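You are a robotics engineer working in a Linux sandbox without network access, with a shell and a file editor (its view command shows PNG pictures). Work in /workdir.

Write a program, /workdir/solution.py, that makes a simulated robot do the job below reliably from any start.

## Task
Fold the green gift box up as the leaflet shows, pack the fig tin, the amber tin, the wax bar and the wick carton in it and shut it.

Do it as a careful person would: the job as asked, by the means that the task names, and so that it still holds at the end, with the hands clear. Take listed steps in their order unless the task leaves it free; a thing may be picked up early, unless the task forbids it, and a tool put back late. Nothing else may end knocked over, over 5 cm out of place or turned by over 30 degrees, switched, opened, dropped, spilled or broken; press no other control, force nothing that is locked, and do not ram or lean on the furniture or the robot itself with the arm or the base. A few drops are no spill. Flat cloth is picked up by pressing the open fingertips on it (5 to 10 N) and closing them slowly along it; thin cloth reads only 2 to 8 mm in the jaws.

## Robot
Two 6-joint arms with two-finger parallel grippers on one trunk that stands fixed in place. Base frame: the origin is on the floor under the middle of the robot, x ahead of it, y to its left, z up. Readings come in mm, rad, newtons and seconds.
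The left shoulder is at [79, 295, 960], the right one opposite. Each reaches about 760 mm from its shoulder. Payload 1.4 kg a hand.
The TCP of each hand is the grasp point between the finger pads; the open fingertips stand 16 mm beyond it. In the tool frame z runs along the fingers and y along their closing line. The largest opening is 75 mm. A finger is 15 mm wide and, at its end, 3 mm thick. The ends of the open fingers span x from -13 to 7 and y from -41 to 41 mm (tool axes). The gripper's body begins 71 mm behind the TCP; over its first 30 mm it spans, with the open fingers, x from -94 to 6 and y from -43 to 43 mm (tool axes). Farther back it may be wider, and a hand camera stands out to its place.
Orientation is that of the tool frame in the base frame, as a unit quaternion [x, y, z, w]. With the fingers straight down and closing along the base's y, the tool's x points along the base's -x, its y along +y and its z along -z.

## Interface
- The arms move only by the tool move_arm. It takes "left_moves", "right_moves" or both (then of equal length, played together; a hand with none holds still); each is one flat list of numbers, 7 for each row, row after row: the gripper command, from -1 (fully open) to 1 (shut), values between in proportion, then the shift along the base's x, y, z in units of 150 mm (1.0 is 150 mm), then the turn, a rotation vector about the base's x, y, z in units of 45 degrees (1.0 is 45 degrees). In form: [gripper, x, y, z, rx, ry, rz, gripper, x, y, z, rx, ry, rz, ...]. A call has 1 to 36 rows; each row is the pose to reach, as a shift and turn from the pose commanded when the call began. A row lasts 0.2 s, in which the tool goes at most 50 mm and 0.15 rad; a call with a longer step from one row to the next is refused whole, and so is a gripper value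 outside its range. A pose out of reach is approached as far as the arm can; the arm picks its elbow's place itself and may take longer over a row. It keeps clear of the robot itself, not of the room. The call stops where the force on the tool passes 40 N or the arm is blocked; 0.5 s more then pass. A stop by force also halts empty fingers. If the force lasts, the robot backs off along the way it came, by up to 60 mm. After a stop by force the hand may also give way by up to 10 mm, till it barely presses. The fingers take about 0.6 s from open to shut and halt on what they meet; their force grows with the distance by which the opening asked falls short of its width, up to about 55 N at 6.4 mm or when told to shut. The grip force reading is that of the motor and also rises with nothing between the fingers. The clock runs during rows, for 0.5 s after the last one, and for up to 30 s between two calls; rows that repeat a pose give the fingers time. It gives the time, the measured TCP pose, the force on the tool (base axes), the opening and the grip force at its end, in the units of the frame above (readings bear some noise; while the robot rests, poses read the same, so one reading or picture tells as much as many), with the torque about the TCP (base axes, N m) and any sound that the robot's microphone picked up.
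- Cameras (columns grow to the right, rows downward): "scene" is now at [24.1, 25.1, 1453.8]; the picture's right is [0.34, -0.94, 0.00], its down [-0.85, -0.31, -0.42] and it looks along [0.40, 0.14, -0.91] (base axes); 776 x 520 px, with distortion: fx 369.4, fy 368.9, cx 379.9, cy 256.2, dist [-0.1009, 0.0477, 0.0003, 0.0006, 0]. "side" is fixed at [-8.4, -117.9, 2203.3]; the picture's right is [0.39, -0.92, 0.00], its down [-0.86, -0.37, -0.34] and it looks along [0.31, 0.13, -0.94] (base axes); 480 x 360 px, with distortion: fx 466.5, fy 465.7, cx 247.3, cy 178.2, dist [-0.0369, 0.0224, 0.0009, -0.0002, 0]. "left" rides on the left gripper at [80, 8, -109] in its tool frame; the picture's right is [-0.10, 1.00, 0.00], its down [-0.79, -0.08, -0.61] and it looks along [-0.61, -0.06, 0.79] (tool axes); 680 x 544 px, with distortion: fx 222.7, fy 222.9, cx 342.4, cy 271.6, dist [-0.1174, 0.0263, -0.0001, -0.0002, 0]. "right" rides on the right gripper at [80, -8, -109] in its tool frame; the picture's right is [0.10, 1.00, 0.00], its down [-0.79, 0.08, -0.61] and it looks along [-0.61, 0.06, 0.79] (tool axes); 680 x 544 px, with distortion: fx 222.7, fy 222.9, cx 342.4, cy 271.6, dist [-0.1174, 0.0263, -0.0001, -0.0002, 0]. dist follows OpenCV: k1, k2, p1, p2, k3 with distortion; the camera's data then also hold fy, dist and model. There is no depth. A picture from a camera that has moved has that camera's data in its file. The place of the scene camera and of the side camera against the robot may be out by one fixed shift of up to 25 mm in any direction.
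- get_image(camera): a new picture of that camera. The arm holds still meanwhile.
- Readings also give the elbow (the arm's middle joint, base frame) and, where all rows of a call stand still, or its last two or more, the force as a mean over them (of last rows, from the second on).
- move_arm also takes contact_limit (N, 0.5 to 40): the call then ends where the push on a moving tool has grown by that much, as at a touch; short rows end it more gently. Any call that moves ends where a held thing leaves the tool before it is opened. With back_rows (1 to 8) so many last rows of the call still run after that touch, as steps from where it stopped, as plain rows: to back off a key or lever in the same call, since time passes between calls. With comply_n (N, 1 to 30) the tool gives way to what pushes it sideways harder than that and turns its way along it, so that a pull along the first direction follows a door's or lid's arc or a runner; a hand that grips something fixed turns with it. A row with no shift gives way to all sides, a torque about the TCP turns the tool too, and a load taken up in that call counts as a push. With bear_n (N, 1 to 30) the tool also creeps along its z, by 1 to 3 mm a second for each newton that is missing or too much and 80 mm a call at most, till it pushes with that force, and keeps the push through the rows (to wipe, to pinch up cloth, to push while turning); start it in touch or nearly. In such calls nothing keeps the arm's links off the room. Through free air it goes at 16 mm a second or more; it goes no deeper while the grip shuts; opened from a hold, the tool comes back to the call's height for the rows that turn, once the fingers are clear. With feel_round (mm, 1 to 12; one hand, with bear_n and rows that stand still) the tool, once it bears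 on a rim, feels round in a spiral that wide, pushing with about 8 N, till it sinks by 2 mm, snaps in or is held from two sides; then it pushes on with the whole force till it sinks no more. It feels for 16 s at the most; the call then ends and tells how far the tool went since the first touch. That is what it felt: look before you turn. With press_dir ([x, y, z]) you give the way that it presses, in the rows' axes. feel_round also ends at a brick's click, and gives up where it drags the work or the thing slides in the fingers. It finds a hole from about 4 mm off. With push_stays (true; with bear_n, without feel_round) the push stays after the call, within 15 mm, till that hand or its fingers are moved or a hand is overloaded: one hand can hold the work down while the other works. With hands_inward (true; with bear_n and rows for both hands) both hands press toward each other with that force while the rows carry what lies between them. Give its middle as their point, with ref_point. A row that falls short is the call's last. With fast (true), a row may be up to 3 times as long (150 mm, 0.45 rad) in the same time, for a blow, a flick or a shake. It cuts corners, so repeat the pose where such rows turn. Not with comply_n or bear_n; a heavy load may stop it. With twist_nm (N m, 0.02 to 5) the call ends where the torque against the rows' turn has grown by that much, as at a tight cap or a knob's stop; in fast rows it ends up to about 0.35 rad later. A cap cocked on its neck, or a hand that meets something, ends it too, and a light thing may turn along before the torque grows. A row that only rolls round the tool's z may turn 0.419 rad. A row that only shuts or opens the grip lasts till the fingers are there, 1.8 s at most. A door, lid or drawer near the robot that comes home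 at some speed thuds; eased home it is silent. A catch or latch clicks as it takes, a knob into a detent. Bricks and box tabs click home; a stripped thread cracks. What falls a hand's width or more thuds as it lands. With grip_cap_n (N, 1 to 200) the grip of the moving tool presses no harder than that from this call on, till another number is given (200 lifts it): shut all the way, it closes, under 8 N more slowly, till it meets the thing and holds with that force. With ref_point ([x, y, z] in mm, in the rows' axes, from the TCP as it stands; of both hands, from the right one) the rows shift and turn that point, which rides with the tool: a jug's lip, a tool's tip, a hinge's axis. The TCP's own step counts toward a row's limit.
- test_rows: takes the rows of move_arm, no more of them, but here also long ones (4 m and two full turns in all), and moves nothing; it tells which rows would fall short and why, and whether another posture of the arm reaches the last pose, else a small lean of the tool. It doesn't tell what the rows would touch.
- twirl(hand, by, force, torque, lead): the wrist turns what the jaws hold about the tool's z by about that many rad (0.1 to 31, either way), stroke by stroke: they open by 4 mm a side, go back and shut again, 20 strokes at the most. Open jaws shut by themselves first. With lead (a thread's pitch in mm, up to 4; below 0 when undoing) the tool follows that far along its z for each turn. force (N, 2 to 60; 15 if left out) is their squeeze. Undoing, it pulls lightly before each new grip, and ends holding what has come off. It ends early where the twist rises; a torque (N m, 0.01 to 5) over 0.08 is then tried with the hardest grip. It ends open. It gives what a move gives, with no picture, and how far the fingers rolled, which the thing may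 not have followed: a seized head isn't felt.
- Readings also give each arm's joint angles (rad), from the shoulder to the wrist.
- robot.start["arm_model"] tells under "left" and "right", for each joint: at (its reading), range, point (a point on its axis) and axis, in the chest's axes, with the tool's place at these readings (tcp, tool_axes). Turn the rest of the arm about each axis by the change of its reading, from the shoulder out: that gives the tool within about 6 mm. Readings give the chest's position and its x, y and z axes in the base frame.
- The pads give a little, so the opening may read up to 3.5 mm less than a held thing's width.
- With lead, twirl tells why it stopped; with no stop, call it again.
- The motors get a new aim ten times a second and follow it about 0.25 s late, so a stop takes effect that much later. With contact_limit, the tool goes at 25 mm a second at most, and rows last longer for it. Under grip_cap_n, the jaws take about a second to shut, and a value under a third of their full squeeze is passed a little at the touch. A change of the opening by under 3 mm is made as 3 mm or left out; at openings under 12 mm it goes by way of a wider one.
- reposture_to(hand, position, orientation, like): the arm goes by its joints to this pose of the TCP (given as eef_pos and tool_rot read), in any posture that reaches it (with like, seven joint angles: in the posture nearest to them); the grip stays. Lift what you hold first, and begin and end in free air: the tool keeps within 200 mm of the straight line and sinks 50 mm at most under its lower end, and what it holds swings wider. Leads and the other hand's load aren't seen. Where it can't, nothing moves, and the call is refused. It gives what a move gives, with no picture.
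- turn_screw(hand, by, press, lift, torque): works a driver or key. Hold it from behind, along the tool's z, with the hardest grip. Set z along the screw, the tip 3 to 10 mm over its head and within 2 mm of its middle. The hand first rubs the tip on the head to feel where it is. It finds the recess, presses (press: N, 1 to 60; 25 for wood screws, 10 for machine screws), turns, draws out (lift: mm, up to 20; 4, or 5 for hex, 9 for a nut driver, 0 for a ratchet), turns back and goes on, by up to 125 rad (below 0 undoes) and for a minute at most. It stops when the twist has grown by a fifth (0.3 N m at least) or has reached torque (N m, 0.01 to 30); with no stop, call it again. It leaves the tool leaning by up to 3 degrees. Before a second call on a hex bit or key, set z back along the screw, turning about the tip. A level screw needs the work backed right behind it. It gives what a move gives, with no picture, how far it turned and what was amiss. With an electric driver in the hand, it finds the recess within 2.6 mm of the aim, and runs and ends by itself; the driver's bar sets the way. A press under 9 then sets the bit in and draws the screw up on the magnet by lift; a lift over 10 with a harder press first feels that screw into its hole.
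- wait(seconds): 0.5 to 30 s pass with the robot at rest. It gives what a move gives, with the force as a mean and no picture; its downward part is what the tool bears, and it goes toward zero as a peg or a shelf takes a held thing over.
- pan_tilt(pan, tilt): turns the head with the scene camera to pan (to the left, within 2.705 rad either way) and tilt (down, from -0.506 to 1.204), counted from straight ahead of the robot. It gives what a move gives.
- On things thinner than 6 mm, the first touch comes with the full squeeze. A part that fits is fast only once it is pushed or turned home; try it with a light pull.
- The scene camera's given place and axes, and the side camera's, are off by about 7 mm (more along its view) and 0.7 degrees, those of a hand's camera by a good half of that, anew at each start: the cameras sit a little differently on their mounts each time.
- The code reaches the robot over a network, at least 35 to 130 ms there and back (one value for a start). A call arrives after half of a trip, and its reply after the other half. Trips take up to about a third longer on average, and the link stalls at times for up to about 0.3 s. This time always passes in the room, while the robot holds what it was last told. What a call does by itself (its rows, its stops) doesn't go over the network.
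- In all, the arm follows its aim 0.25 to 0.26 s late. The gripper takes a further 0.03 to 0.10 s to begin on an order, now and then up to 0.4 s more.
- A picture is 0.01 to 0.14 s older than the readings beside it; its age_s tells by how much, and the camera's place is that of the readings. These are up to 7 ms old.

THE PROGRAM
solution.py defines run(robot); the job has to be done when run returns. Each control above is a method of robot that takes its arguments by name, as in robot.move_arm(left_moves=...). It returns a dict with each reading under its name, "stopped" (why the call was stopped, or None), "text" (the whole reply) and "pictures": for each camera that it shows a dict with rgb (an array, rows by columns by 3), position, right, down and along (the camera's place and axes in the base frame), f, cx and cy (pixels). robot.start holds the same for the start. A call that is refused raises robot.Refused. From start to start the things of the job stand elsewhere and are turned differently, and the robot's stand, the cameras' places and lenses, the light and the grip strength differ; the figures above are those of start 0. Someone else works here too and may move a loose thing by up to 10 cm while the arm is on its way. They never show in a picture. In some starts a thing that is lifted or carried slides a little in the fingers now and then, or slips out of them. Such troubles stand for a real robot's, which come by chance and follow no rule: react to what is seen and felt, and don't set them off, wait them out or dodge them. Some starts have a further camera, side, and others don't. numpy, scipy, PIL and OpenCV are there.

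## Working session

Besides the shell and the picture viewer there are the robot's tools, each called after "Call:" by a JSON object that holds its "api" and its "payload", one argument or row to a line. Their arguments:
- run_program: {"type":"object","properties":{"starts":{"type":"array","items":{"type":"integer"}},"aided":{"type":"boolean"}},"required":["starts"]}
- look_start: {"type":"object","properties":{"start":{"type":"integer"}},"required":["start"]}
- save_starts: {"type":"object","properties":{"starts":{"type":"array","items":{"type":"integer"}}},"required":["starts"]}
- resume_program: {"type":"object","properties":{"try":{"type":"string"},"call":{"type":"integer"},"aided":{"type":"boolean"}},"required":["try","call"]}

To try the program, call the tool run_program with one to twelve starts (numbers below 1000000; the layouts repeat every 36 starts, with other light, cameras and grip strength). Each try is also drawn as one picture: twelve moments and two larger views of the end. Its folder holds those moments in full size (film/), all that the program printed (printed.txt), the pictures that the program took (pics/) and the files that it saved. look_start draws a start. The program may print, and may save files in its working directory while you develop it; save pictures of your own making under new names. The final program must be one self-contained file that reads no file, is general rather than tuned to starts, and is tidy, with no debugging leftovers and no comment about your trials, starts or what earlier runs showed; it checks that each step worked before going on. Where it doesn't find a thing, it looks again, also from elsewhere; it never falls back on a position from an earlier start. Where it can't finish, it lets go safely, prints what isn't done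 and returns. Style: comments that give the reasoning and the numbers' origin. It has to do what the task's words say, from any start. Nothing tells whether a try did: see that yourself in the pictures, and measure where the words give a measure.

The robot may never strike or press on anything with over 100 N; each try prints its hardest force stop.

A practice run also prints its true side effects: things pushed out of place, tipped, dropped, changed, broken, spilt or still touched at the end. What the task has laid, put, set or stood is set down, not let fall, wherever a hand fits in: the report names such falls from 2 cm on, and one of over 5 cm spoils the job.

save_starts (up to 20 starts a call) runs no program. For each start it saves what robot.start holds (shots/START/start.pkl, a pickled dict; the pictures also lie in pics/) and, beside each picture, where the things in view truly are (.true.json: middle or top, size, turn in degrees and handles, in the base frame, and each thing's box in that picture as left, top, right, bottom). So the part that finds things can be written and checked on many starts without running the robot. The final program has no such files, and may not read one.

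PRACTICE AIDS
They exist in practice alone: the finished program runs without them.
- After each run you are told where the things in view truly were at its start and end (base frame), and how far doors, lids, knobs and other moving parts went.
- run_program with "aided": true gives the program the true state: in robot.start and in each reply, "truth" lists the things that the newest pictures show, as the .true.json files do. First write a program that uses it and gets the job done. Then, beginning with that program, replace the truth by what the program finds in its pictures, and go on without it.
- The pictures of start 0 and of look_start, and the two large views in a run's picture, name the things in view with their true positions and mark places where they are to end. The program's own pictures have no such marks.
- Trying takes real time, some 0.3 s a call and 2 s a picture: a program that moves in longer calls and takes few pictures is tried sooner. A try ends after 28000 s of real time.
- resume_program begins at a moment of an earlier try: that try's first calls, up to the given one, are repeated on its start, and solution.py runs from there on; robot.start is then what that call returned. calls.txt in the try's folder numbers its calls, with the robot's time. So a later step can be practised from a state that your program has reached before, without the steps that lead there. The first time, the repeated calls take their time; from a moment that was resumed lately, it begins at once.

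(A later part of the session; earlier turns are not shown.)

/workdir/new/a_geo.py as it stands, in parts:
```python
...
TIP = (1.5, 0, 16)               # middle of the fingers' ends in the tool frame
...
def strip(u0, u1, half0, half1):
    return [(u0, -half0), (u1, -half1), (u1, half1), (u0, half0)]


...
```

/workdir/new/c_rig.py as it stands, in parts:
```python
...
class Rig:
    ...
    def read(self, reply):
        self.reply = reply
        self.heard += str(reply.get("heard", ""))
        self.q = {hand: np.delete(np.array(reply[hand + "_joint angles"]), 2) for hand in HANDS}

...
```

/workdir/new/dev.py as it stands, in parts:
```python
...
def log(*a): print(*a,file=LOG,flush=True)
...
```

```bash
cd /workdir; cat > tmp/t44.py <<'E'
import re,glob,sys
for f in sorted(sum((glob.glob(f'runs/{r}*/log.txt') for r in sys.argv[1:]),[])):
    t=open(f).read()
    for m in re.finditer(r'TRY fold and lock the front wall (\d)(.*?)=> fold and lock the front wall (\w+)',t,re.S):
        rows=re.findall(r' l \[(-\d+) -[45]\d (\d+)\] is \[(-\d+) (-\d+) (-?\d+)\] F.*? w([\d.]+) g(\d+).*?TIP \[([-\d.]+) ([\d.]+)\] \[[\d.]+ ([\d.]+)',m[2])
        rows=[r for r in rows if float(r[5])<21]
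        if rows and (float(rows[2%len(rows)][8])>3 or len(sys.argv)<3): print(f[5:8],f[14:16].strip('/'),m[1],m[3][0],' '.join('%s/%.0f'%(r[7][2:],float(r[9])) for r in rows),'| z',' '.join(r[4] for r in rows),'| g',max(int(r[6]) for r in rows), re.findall(r'STOP.*(left|right) hand\): the force',m[2]))
E
python tmp/t44.py 114_ 115_
```

```text
114 12 0 T 0.4/77 7.2/71 8.2/71 0.0/72 0.1/73 0.1/74 0.0/76 0.0/77 0.0/77 9.9/78 9.8/79 9.9/79 8.9/79 | z 9 9 10 11 11 11 6 5 5 6 6 6 7 | g 36 []
114 15 0 T 7.9/82 5.9/72 8.0/72 8.6/72 0.1/74 0.1/74 0.0/75 0.0/75 0.1/76 0.1/77 9.9/78 9.7/78 8.9/78 | z 8 7 12 12 12 13 11 10 9 10 5 5 7 | g 14 []
114 19 0 T 9.9/78 7.5/72 7.1/72 9.9/72 0.1/72 0.0/73 0.0/73 0.0/75 0.0/77 0.0/78 9.8/80 9.8/80 8.8/80 | z 9 8 12 12 12 12 10 9 8 8 3 3 6 | g 11 []
114 20 0 T 0.1/77 5.6/71 5.9/71 9.2/73 0.0/75 0.0/76 0.0/76 0.0/77 0.0/78 0.0/79 9.4/79 9.4/79 8.9/80 | z 9 9 10 12 12 12 11 10 7 4 4 3 6 | g 11 []
114 21 0 F 8.1/81 6.1/72 6.4/72 9.6/72 | z 9 8 10 10 | g 9 ['right']
114 21 1 F 1.0/70 5.6/72 7.6/71 9.2/72 0.0/72 0.1/72 0.1/72 0.1/72 0.1/72 0.0/71 9.9/71 0.0/71 9.9/72 | z 7 6 11 12 12 11 11 11 7 6 5 4 6 | g 12 []
114 21 2 T 2.4/74 6.2/72 6.6/72 9.6/72 0.1/72 0.1/72 0.1/71 0.1/71 0.1/71 0.0/72 0.0/74 0.0/75 8.9/75 | z 7 7 10 11 12 11 10 10 6 5 4 4 7 | g 14 []
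114 22 0 T 1.2/76 8.7/71 7.5/72 9.6/72 0.1/72 0.1/72 0.0/72 0.1/73 0.0/75 0.0/76 9.9/78 9.7/78 8.9/78 | z 7 7 13 13 13 13 12 10 8 8 4 4 6 | g 15 []
114 23 0 T 8.6/71 6.7/72 6.6/72 8.1/71 8.1/71 0.1/73 0.1/74 0.1/74 0.1/75 9.6/78 9.4/78 9.3/79 8.9/79 | z 9 6 11 11 12 12 10 9 9 3 4 3 6 | g 13 []
115 24 0 T 9.5/78 5.4/72 5.5/71 0.0/72 0.0/72 0.1/74 0.1/76 0.0/77 0.1/78 0.0/80 9.9/81 9.8/81 8.8/81 | z 5 6 6 7 7 8 6 5 4 4 4 3 6 | g 21 []
115 28 0 F 9.9/80 8.9/81 | z 9 10 | g 4 ['right']
115 29 1 T 9.4/79 6.1/71 6.5/71 8.9/72 0.1/74 0.0/75 0.0/75 0.0/76 0.0/77 0.1/78 9.4/79 9.4/79 8.9/79 | z 9 10 10 13 13 13 12 10 9 7 3 4 5 | g 12 []
115 30 0 F 8.7/80 8.2/71 8.1/71 9.9/72 0.0/72 0.1/72 0.1/72 0.1/72 0.1/72 0.1/72 9.8/72 9.7/72 7.1/72 | z 10 8 14 14 14 14 12 11 10 10 4 4 7 | g 12 []
115 35 0 T 2.0/74 6.0/71 6.5/71 0.1/74 0.1/74 0.0/75 0.0/75 0.1/75 0.1/76 0.0/77 0.0/78 0.0/78 8.9/78 | z 7 7 8 8 8 8 7 7 6 6 6 5 8 | g 13 []
```

```bash
cd /workdir; ls; wc -l new/*; cat mk.sh; cat tmp/e.py; cat tmp/ed.py
```

```text
D
F
L
R
S
T
U
__pycache__
mk.sh
new
old1
pics
runs
shots
solution.py
src
start0
tmp
   255 new/a_geo.py
   229 new/b_vis.py
   180 new/b_wfind.py
   359 new/c_rig.py
   426 new/d_moves.py
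   113 new/dev.py
   120 new/e_plan.py
   548 new/f_steps.py
  2230 total
cd /workdir/new; cat a_geo.py b_vis.py b_wfind.py c_rig.py [def]_*.py dev.py ../tmp/e.py > /workdir/solution.py; cd ..; python -m py_compile solution.py
def run(robot): devrun(robot)
def sub(f,a,b,n=1):
    f='/workdir/new/'+f+'.py'; s=open(f).read(); assert s.count(a)>=1,(f,a); open(f,'w').write(s.replace(a,b) if n==0 else s.replace(a,b,n))
def block(f,a,b,new):
    f='/workdir/new/'+f+'.py'; s=open(f).read(); i=s.index(a); j=s.index(b,i+1) if b else len(s); open(f,'w').write(s[:i]+new+s[j:])
```

```bash
cd /workdir; cat new/f_steps.py
```

```text
def haul(rig):
    """Slides the box to its stand, held by a standing side; a wide turn takes several holds."""
    for _ in range(7):
        if rig.at_stand(12, 4):
            return

        def grasp(side, roll, nod, f, depth, angle=90, width=None, lift=0):
            x, y, yaw = rig.placed() + f * (rig.stand - rig.placed())
            tip, M = (WALL - depth) * ray(angle) + (0, HALF_V, lift), np.diag([1, SIDE[side], 1])
            R = rz(yaw) @ M @ rx(angle - 90) @ M @ rz(roll) @ ry(-nod) @ DOWN
            return (x, y, rig.box()[1][2]) + rz(yaw) @ M @ tip - R @ TIP, R, width, np.zeros(6)

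        steps, options = np.linspace(0, 1, 13), []
        for name, side, roll, nod in product(HANDS, HANDS, (0, 180), (0, 15, 30)):
            angle = rig.folds[side + " side"]
            if angle > 60:
                margins = np.minimum.accumulate([min(margin(rig, name, *grasp(side, roll, nod, f, depth, a)[:2])
                                                     for depth in (28, -30) for a in {90, 90 if f else angle}) for f in steps])
                n = (margins > 0.7).sum()
                options.append((n, min(margins[n - 1], 1.5) - nod / 30 + (side == "left"), name, (side, roll, nod), angle))
        n, _, name, how, angle = max(options)
        if n < 2:
            break
        hand, steps = Hand(rig, name), steps[:n]
        rig.park(OTHER[name])
        hand.go(*hand.rise(), grasp(*how, 0, -30, angle, 40))
        hand.look()
        hand.go(grasp(*how, 0, 28, angle), step=15)
        hand.grip(0)
        hand.go(grasp(*how, 0, 28, angle), rest=3)
        hand.go(*(grasp(*how, f, 28, lift=3) for f in steps), grasp(*how, steps[-1], 28), step=20, turn=0.08)
        rig.place(rig.placed() + steps[-1] * (rig.stand - rig.placed()))
        rig.unsure(5, 3)
        hand.grip(40)
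        hand.go(grasp(*how, 0, 28), grasp(*how, 0, 28), grasp(*how, 0, -30), step=15)
        hand.look()
        hand.park()
    raise Unfinished("the box could not be moved to where the hands can work on it")


# ---------------------------------------------------------------- the goods

# Places in the box (u, v), in the order of packing, and the hand that packs each. They leave 18 mm to
# the sides for the fingers and the wings, and 11 mm to the front wall for the flap.
SEATS = {"fig tin": (-28, -40, "right"), "amber tin": (28.5, -40, "right"), "wax bar": (3, 48.5, "left"), "wick carton": (3, 6.5, "left")}
GRIP_HEIGHT, PACK_NOD = 3, 20


def across(name):
    return np.ptp(GOODS[name][0][:, 1])


def in_hand(name, nod, scale=1.0):
    """The corners of a held thing in the tool frame."""
    return (scale * GOODS[name][0] + (0, 0, 9 - GRIP_HEIGHT)) @ ry(-nod) @ DOWN + TIP


def top_rim(name, pose):
    """Points round the top of a thing that lies at a pose."""
    top = GOODS[name][0][GOODS[name][0][:, 2] > 0]
    if len(top) == 4:
        top = np.vstack([np.linspace(top[i], top[j], 8) for i, j in ((0, 1), (1, 3), (3, 2), (2, 0))])
    return top * (1, 1, 2) @ rz(pose[2]).T + (*pose[:2], TABLE)


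def over(rig, place, z, yaw, nod, width=None):
    """A waypoint with the fingertips z over a place of the table; the hand faces and leans toward yaw."""
    R = rz(yaw) @ ry(-nod) @ DOWN
    return np.array([*place[:2], rig.box()[1][2] + z]) - R @ TIP, R, width, np.zeros(6)


def seat(rig, name):
    """The pose of a thing in the box; its yaw is also the way that the hand faces as it puts it there."""
    (u, v, hand), (B, origin) = SEATS[name], rig.box()
    return np.array([*(origin + B @ (u, v, 0))[:2], rig.placed()[2] + 180 * (hand == "right")])


def seat_moves(rig):
    for name, (*_, hand) in SEATS.items():
        pose = seat(rig, name)
        rig.move({hand: [over(rig, pose, z, pose[2], PACK_NOD) for z in (75, GRIP_HEIGHT)]})
        rig.park(hand)


def obstacles(rig, name):
    """Points on the standing card and on the other goods."""
    rims = rig.rims()
    return np.vstack([rims[rims[:, 2] > TABLE + 6], *(top_rim(other, pose) for other, pose in rig.goods.items() if other != name),
                      (0, 0, 0)])


def shortfall(points, others, gap):
    """How much higher points would have to be to clear all others that lie within a gap of them in plan."""
    return ((others[:, 2] + 6 - points[:, 2:]) * (cdist(points[:, :2], others[:, :2]) < gap)).max()


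def grip_margin(rig, name, hand, place, yaw, nod, others):
    """How safely a hand can come down round a thing at a place."""
    p, R = over(rig, place, GRIP_HEIGHT, yaw, nod)[:2]
    fingers = np.array([(x, side * (across(name) / 2 + 13), z) for side in (-1, 1) for x, z in ((2, 16), (-8, 6), (-25, -15), (2, -15))])
    if shortfall(p + HULL @ R.T, others, 28) > 0 or shortfall(p + fingers @ R.T, others, 10) > 0:
        return -1
    return min(1.5, margin(rig, hand, p, R), margin(rig, hand, p + 60 * Z, R))


def hidden(rig, name, hand, pose, yaw, nod):
    """The share of a thing that the card hides from the camera of a hand that stands over it."""
    (p, R, *_), (B, origin) = over(rig, pose, 55, yaw, nod), rig.box()
    return sight_lines(frames(rig.folds), (p + R @ EYE - origin) @ B, (top_rim(name, pose) - origin) @ B)[0].mean()


def grips(rig, name, hand, pose, nods):
    """The ways (margin, yaw, nod) to take a thing that lies at a pose, best first."""
    others, ways = obstacles(rig, name), []
    for yaw, nod in product(range(-180, 180, 20) if "tin" in name else (pose[2], pose[2] + 180), nods):
        value = grip_margin(rig, name, hand, pose, yaw, nod, others)
        if value > 0 and hidden(rig, name, hand, pose, yaw, nod) > 0.15:
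            value = 0.05 + value / 100
        ways.append((value * (1 - abs(nod - PACK_NOD) / 150 - abs(wrap(yaw)) / 3000), yaw, nod))
    return sorted(ways, reverse=True)


def sight(rig, name, view, least=0.8):
    pose, goodness = locate_good(view, name, lambda place: inside_table(rig, place) > 8)
    if goodness > least:
        rig.goods[name] = pose
    return goodness > least


def find_goods(rig, names):
    """Looks for things from ever more places, till each has been seen in full."""
    missing, views = set(names), []

    def search(camera):
        if missing:
            views.append(rig.over_table(camera))
            missing.difference_update([name for name in missing if sight(rig, name, views[-1])])

    for camera in ("scene", *HANDS):
        search(camera)
    if missing:
        unclamp(rig)
        rig.stand_back()
        for camera in ("scene", *HANDS):
            search(camera)
    for hand, (x, y, yaw) in product(HANDS, ((300, 260, -60), (300, 100, 0), (400, 260, -30), (330, 100, 70))):
        waypoint = over(rig, (x, SIDE[hand] * y), 190, SIDE[hand] * yaw, 0, 75)
        if missing and margin(rig, hand, *waypoint[:2]) > 0.5:
            rig.park(OTHER[hand])
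            rig.move({hand: [waypoint]})
            search(hand)
    for name in missing:
        if not any(sight(rig, name, view, least) for least in (0.72, 0.6) for view in views):
            raise Unfinished(f"the {name} is not to be seen")


def holds(rig, name, hand):
    return abs(rig.opening(hand) - across(name) + 1) < 4


def fetch(rig, name, hand, yaw, nod):
    """Takes hold of a thing after a last look from close by. Returns its yaw against the hand's."""
    before, arm = rig.goods[name], Hand(rig, hand)
    rig.park(OTHER[hand])
    arm.go(*arm.rise(), rig.within_reach(hand, over(rig, before, rig.ceiling(), yaw, nod, across(name) + 22)),
           over(rig, before, 55, yaw, nod), grip_cap_n=200)
    seen = sight(rig, name, rig.over_table(hand), 0.72) or hidden(rig, name, hand, before, yaw, nod) > 0.15
    if not seen or np.linalg.norm((rig.goods[name] - before)[:2]) > 25:
        raise Blocked(f"the {name} is not where it was")
    pose = rig.goods[name]
    yaw += 0 if "tin" in name else wrap(pose[2] - yaw, 180)
    arm.go(over(rig, pose, 32, yaw, nod), over(rig, pose, 12, yaw, nod), step=10, rest=0)
    arm.go(over(rig, pose, GRIP_HEIGHT, yaw, nod), step=2.5)
    arm.grip(0)
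    # 12 N hold all four things and leave no dent in the wax or the carton.
    # Fingertips that bear on the table do not slide with so little, and are eased off it.
    for lift in (0, 3, 6):
        arm.go(over(rig, pose, GRIP_HEIGHT + lift, yaw, nod), rest=5, grip_cap_n=12)
        if rig.opening(hand) < across(name) + 3:
            break
    if not holds(rig, name, hand):
        raise Blocked(f"the {name} is not between the fingers")
    rig.load = name, hand, np.array([*pose[:2], yaw]), nod
    return yaw


def carry(rig, name, hand, start, end, nod, lowest, detours=()):
    """Carries a held thing from one pose to over another, on the way that is the lowest."""
    others, options = obstacles(rig, name), []
    for detour in ([], *([d] for d in detours)):
        corners = [start, *([*d[:2], end[2]] for d in detour), end]
        way = [over(rig, pose, 0, pose[2], nod) for pose in corners]
        poses = [between(a[:2], b[:2], f) for a, b in zip(way, way[1:]) for f in np.linspace(0, 1, 15)]
        z = max(lowest, *(shortfall(p + np.vstack([HULL, in_hand(name, nod)]) @ R.T, others, 28) + 8 for p, R in poses))
        way = [over(rig, start, min(z, 55), start[2], nod), *(rig.within_reach(hand, over(rig, pose, z, pose[2], nod)) for pose in corners)]
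        risk = sum(np.clip(1 - margin(rig, hand, *row), 0, 2) for row in rig.sample({hand: way}, 25, 0.12)[hand])
        options.append((z + 5 * len(detour) + 40 * risk, way))
    rig.move({hand: min(options, key=lambda option: option[0])[1]}, step=25, carrying=True)


def set_down(rig, name, hand, pose, nod, opening):
    arm = Hand(rig, hand)
    arm.go(over(rig, pose, 30, pose[2], nod), over(rig, pose, 14, pose[2], nod), step=12, rest=0, carrying=True)
    arm.go(over(rig, pose, GRIP_HEIGHT, pose[2], nod), step=2.5, carrying=True)
    arm.grip(rig.opening(hand) + opening)
    rig.load = None
    arm.go(over(rig, pose, GRIP_HEIGHT + 1, pose[2], nod), rest=3, grip_cap_n=200)
    arm.go(over(rig, pose, 70, pose[2], nod), step=15)
    rig.goods[name] = pose


def clearance(name, pose, zone):
    return cdist(np.vstack([top_rim(name, pose)[:, :2], pose[:2]]), zone).min()


def plan_aside(rig, name, now, later):
    """The hand, its grip and the pose for a thing that has to leave a zone, and if it can also a later one."""
    hand, start, others = SEATS[name][2], rig.goods[name], obstacles(rig, name)
    ways = grips(rig, name, hand, start, (-30, -15, 0, 10, 20, 30, 38, 44, 48))
    spots = PLAN[::5, ::5, :2].reshape(-1, 2)
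    spots = spots[inside_table(rig, spots) > 40]
    gaps = [cKDTree(zone).query(spots)[0] - across(name) / 2 for zone in (now, later, others[:, :2])]
    worth = np.minimum(gaps[0], 30) / 15 + np.minimum(gaps[1], 30) / 20 - np.linalg.norm(spots - start[:2], axis=1) / 1000
    best = -np.inf, None
    for k in np.argsort(-worth):
        if worth[k] + 1.5 < best[0]:
            break
        if gaps[0][k] > 5 and gaps[2][k] > 28 and np.linalg.norm(spots[k] - SHOULDER[:2] * (1, -SIDE[hand])) < 650:
            for yaw in range(-135, 136, 30):
                pose = np.array([*spots[k], yaw])
                if grip_margin(rig, name, hand, pose, yaw, PACK_NOD, others) > 0.3:
                    spare = min(clearance(name, pose, now), 30) / 15 + min(clearance(name, pose, later), 30) / 20 \
                        - np.linalg.norm(pose[:2] - start[:2]) / 1000
                    for value, *grip in {way[2]: way for way in ways[::-1] if way[0] > 0}.values():
                        value = spare + 1.5 * min(1, value, *(grip_margin(rig, name, hand, pose, yaw, nod, others) for nod in {grip[1], PACK_NOD}))
                        best = max(best, (value, (hand, *grip, pose)), key=lambda option: option[0])
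    if best[1] is None:
        raise Unfinished(f"there is no place to put the {name} out of the way")
    return best[1]


def put_aside(rig, name, now, later):
    hand, yaw, nod, pose = plan_aside(rig, name, now, later)
    yaw = fetch(rig, name, hand, yaw, nod)
    carry(rig, name, hand, [*rig.goods[name][:2], yaw], pose, nod, 25)
    set_down(rig, name, hand, pose, nod, 16)


def in_box(rig, name):
    B, origin = rig.box()
    return (np.abs((top_rim(name, rig.goods[name]) - origin) @ B)[:, :2] < (HALF_U + 4, HALF_V + 4)).all()


def overhang(rig, name, hand, view):
    """How far the middle of a held thing lies ahead of the fingertips: it is looked for as if it still lay on the table."""
    (p, R, *_), (Rm, tm) = over(rig, (0, 0), GRIP_HEIGHT, 0, PACK_NOD), rig.mount[hand]
    view.R, view.t = R @ Rm, p + R @ tm - rig.x[BOX][2] * Z
    pose, goodness = locate_good(view, name, lambda place: np.hypot(*place) < 30)
    log("   overhang", pose, "%.2f" % goodness)
    return np.clip(pose[0], -7, 7) if goodness > 0.7 else 2


def pack_one(rig, name):
    hand, (B, origin) = SEATS[name][2], rig.box()
    value, yaw, nod = grips(rig, name, hand, rig.goods[name], [PACK_NOD])[0]
    if value < 0.1:
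        return put_aside(rig, name, rig.rims()[:, :2], rig.rims()[:, :2])
    yaw = fetch(rig, name, hand, yaw, nod)
    carry(rig, name, hand, [*rig.goods[name][:2], yaw], seat(rig, name), nod, 70, [origin + B @ (u, v, 0) for u in (0, 60) for v in (-150, 150)])
    view = rig.picture(hand)
    rig.look(hand, view=view)
    pose = seat(rig, name)
    set_down(rig, name, hand, pose - overhang(rig, name, hand, view) * heading(pose[2]), nod, 6)
    sight(rig, name, rig.over_table(hand))


# ---------------------------------------------------------------- the job

def let_go(rig):
    """Puts back what is carried, opens the fingers and takes both hands away."""
    if rig.load:
        (name, hand, pose, nod), rig.load = rig.load, None
        if holds(rig, name, hand):
            with suppress(Blocked):
                rig.move({hand: [*Hand(rig, hand).rise(), rig.within_reach(hand, over(rig, pose, rig.ceiling(), pose[2], nod))]}, step=25, carrying=True)
                set_down(rig, name, hand, pose, nod, 16)
    for hand in HANDS:
        if hand not in rig.parked:
            arm = Hand(rig, hand)
            arm.grip(75 if rig.opening(hand) > 4 else 30 * (rig.opening(hand) > 0.7))
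            with suppress(Blocked):
                arm.go(arm.rise()[0], rest=3, grip_cap_n=200)
    for hand in HANDS:
        try:
            rig.park(hand)
        except Blocked:
            rig.jump(hand, (np.array([260, SIDE[hand] * 370, 1000]), DOWN))
            rig.parked.add(hand)
    rig.clamped = False


def inspect(rig, guesses=({},)):
    """Measures the box with the hands away; if it is not where it was, it is searched on the whole table."""
    rig.park("right")
    if not rig.clamped:
        rig.park("left")
    rig.unsure(3, 2)
    loose = {fold: 6 for guess in guesses for fold in guess}
    try:
        if rig.look("scene", loose, guesses):
            return
    except Blocked:
        pass
    unclamp(rig)
    rig.stand_back()
    view = rig.over_table("scene")
    pose = locate_box(view, rig.folds, rig.placed())[0]
    rig.place((*pose[:2], wrap(pose[2] + 90) - 90))
    rig.unsure(8, 2)
    try:
        rig.look("scene", loose, guesses, view)
    except Blocked:
        raise Unfinished("the box is not in any state that is known")


def attempt(rig, what, step, check, tries=4):
    """Does a step till its check, which looks for itself, is content."""
    for count in range(tries):
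        try:
            step(count)
        except Blocked as why:
            print(f"{what}: {why}")
            let_go(rig)
        if check():
            return
    raise Unfinished(f"could not {what}")


def measure(rig, fold):
    """The angle of a fold, whatever it may be. The panel that it hangs on may have moved too, and a side
    bends its ears back on the table."""
    parent, ears = PANELS[fold][0], [name for name in FOLDS if "ear" in name and PANELS[name][0] == fold]
    rig.play[fold], moved = 2, {parent: rig.folds[parent]} if parent in rig.play else {}
    inspect(rig, [{**guess, **moved, **dict.fromkeys(ears, bent)} for guess in near(fold, 50, 50) for bent in ((-32, -18, -4) if ears else (0,))])
    return rig.folds[fold]


def fold_step(rig, fold, step, least):
    """A step that leaves a fold at an angle of at least so many degrees."""
    begin(rig, fold)
    attempt(rig, f"fold the {fold}", step, lambda: measure(rig, fold) > least)


def make_room(rig, now, later):
    """Puts aside the goods that lie in a zone of the table."""
    def away(name):
        return clearance(name, rig.goods[name], now) > 4

    def check(name):
        if not sight(rig, name, rig.over_table(SEATS[name][2])):
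            find_goods(rig, [name])
        return away(name)

    for _ in GOODS:
        names = [name for name in GOODS if not away(name)]
        if names:
            name = max(names, key=lambda name: grips(rig, name, SEATS[name][2], rig.goods[name], (0, 20))[0][0])
            attempt(rig, f"put the {name} aside", lambda _: put_aside(rig, name, now, later), lambda: check(name), 6)


def survey(rig):
    """Finds the blank, the table and the leaflet, and calibrates both arms on the blank."""
    for hand in HANDS:
        view, (p, R) = View(rig.robot.start["pictures"][hand]), rig.reading(hand)
        rig.mount[hand] = fit_mount(view, R.T @ view.R, (view.t - p) @ R)[:2]
    rig.stand_back()
    rig.read(rig.robot.pan_tilt(pan=0.0, tilt=1.05))
    view = rig.over_table("scene")
    pose = locate_box(view, {}, (400, 0))[0]
    rig.place((*pose[:2], wrap(pose[2] + 90) - 90))
    rig.unsure(20, 2)
    rig.P[BOX, BOX][2, 2] = 9
    rig.look("scene", view=view)

    def find_site():
        rig.leaflet = locate_leaflet(rig.over_table("scene", view), rig.placed())[0]
        # The leaflet stands on the table, if not with the whole of its foot.
        rig.table = locate_table(view, [rig.placed()[:2], rig.leaflet[:2], rig.leaflet[:2] + 330 * heading(rig.leaflet[2] + 90)[:2]])

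    find_site()
    for name in HANDS:
        hand = Hand(rig, name, -rig.placed()[2])
        for place, R in (((0, 100, 130), lean(0, 0)), ((-100, 80, 60), lean(-70, 25, -100)),
                         ((60, 100, 70), lean(-90, 30, 30)), ((-20, 40, 50), lean(90, 15))):
            options = (hand.at(np.add(place, (dx, dy, 0)), R) for dx, dy in sorted(product(range(-160, 121, 40), (-80, -40, 0, 40, 80)), key=np.linalg.norm))
            waypoint = next((option for option in options if margin(rig, name, *option[:2]) > 1), None)
            if waypoint:
                try:
                    hand.go(waypoint)
                    hand.look()
                except Blocked:
                    inspect(rig)
        hand.park()
    find_site()
    find_goods(rig, [name for name in GOODS if not sight(rig, name, view)])


def plan(rig):
    """Chooses who stands the first side up where the blank lies, and a stand for the box in each later
    stage. Returns that choice, the stands, and the zone of the table that each stage needs."""
    pose = rig.placed()

    def best(move, side, folds, *more):
        ways = sorted(product(HANDS, (0, 180), (0, 15, 30), *more), key=lambda how: (how[0] != side) + np.abs(how[2:]) @ (0.07, 0.01)[:len(how) - 2])
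        found = -np.inf, None
        for rank, how in enumerate(ways):
            price = 0.4 * rank / len(ways)
            if 1 - price > found[0]:
                value = Rehearsal(pose, folds, move, side, *how).margin(rig, pose, found[0] + price) - price
                found = max(found, (value, how), key=lambda option: option[0])
        return found

    options = [(side, best(pry, side, {}), best(sweep, side, {side + " side": 10}, (0, -70, 70, -130, 160))) for side in HANDS]
    side, (_, prying), (_, sweeping) = max(options, key=lambda option: min(option[1][0], option[2][0]))
    first, second = (side, prying, sweeping), OTHER[side]
    rehearsal = Rehearsal(pose, {}, side_moves, *first)
    stands, zones = {side + " side": pose}, {side + " side": rehearsal.footprint(pose)}
    rig.margins["first side"] = rehearsal.margin(rig, pose)

    # The folds as they stand between the steps.
    sides = {fold: 90 if "side" in fold else -33 for fold in FOLDS if "side" in fold or "ear" in fold}
    ears = dict.fromkeys(sides, 90)
    walled = {**ears, **dict.fromkeys(LOCKED, 90)}
    tray = {**walled, "back wall": 32}
    bent = {**tray, **dict.fromkeys(LID_FOLDS, 60)}
    # The lid needs 285 mm to swing round to the right, and the tins a strip beyond that.
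    y = max(20, rig.table[1] + 365)
    groups = [((385, y - 20, 0), {second + " side": ({fold: sides[fold] for fold in sides if side in fold}, side_moves, second),
                                  **{ear: (sides, ear_moves, ear) for ear in EARS}}),
              ((380, y, -88), {"front wall": (ears, front_moves), "back wall": (walled, back_moves)}),
              *(((370, 0, yaw), {name: (tray, bend_moves, name)}) for name, (_, _, yaw, _) in LID_FOLDS.items()),
              ((370, 20, -88), {**{wing + " crease": (bent, flatten_moves, wing) for wing in WINGS},
                                "goods": (bent, seat_moves), "lid": (bent, shut_moves)})]
    for wish, steps in groups:
        rehearsals = {name: Rehearsal((0, 0, wish[2]), *step) for name, step in steps.items()}
        common = choose_stand(rig, rehearsals.values(), wish)
        for name, rehearsal in rehearsals.items():
            before, pose, folds = pose, choose_stand(rig, [rehearsal], common, 0.35), steps[name][0]
            # While a wing is creased, the lid is pressed down on the table.
            flat = swept({**folds, "back wall": 0} if "crease" in name else folds, pose, pose)
            stands[name], zones[name] = pose, np.vstack([rehearsal.footprint(pose), swept(folds, before, pose), flat])
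            rig.margins[name] = rehearsal.margin(rig, pose)
    del zones["lid"]
    return first, stands, zones


def begin(rig, step):
    """Clears the table for a step."""
    rig.stand, zones = rig.stands[step], list(rig.zones.values())[list(rig.zones).index(step):]
    make_room(rig, zones[0], np.vstack(zones))


def stage_survey(rig):
    survey(rig)
    rig.margins = {}
    rig.first, rig.stands, rig.zones = plan(rig)


def stage_sides(rig):
    first, second = rig.first[0], OTHER[rig.first[0]]
    fold_step(rig, first + " side", lambda count: side_moves(rig, *rig.first), 78)
    fold_step(rig, second + " side", lambda count: (haul(rig), side_moves(rig, second)), 78)


def stage_ears(rig):
    for ear in EARS:
        fold_step(rig, ear, lambda count: (haul(rig), ear_moves(rig, ear)), 65)


def stage_turn(rig):
    begin(rig, "front wall")
    attempt(rig, "turn the box", lambda count: haul(rig), lambda: rig.at_stand(12, 4))


def stage_front(rig):
    def check():
        inspect(rig, [dict(zip(LOCKED, angles)) for angles in ((90, 90, 90), *product((3, 25, 50), (3, 30, 55), (3, 30, 60)))])
        # The wall springs back to some 50 degrees unless the inner wall is caught, which is hard to see from above.
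        if rig.folds["front wall"] > 75:
            rig.folds.update(zip(LOCKED, (90, 82, 97)))
        return rig.folds["front wall"] > 75 and rig.locked

    attempt(rig, "fold and lock the front wall", lambda count: (haul(rig), front_moves(rig)), check, 6)
    rig.folds.update(dict.fromkeys(LOCKED, 90))
    rig.play = {fold: sd for fold, sd in rig.play.items() if fold not in LOCKED}


def stage_back(rig):
    rig.play["lid"] = 2
    fold_step(rig, "back wall", lambda count: back_moves(rig), 15)
    rig.play["back wall"] = 4


def stage_bend(rig):
    for name in LID_FOLDS:
        fold_step(rig, name, lambda count: bend_moves(rig, name), 42)


def settle_box(rig):
    if not rig.at_stand(15, 5):
        rig.park("right")
        clamp(rig)
    unclamp(rig)


def stage_wings(rig):
    for name in WINGS:
        begin(rig, name + " crease")
        attempt(rig, f"crease the {name}", lambda count: (settle_box(rig), flatten_moves(rig, name)), lambda: rig.folds[name] > 88 or measure(rig, name) > 85)


def stage_pack(rig):
    def check(name):
        if not in_box(rig, name):
            inspect(rig)
            find_goods(rig, [name])
        return in_box(rig, name)

    begin(rig, "goods")
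    attempt(rig, "slide the box into reach", lambda count: settle_box(rig), lambda: rig.at_stand(20, 5))
    for name in SEATS:
        attempt(rig, f"pack the {name}", lambda count: pack_one(rig, name), lambda: check(name), 8)


def stage_shut(rig):
    open_ = {fold: rig.folds[fold] for fold in ("back wall", "lid", *LID_FOLDS)}

    def check():
        inspect(rig, [{fold: 90 for fold in open_}, *({**open_, "back wall": wall, "lid": lid} for wall in (30, 50, 70) for lid in (0, 20, 40, 60))])
        return rig.folds["back wall"] + rig.folds["lid"] > 174

    rig.stand = rig.stands["lid"]
    inspect(rig)
    attempt(rig, "shut the lid", lambda count: (press_moves if rig.folds["back wall"] + rig.folds["lid"] > 150 else shut_moves)(rig), check, 4)


STAGES = [stage_survey, stage_sides, stage_ears, stage_turn, stage_front, stage_back, stage_bend, stage_wings, stage_pack, stage_shut]
```

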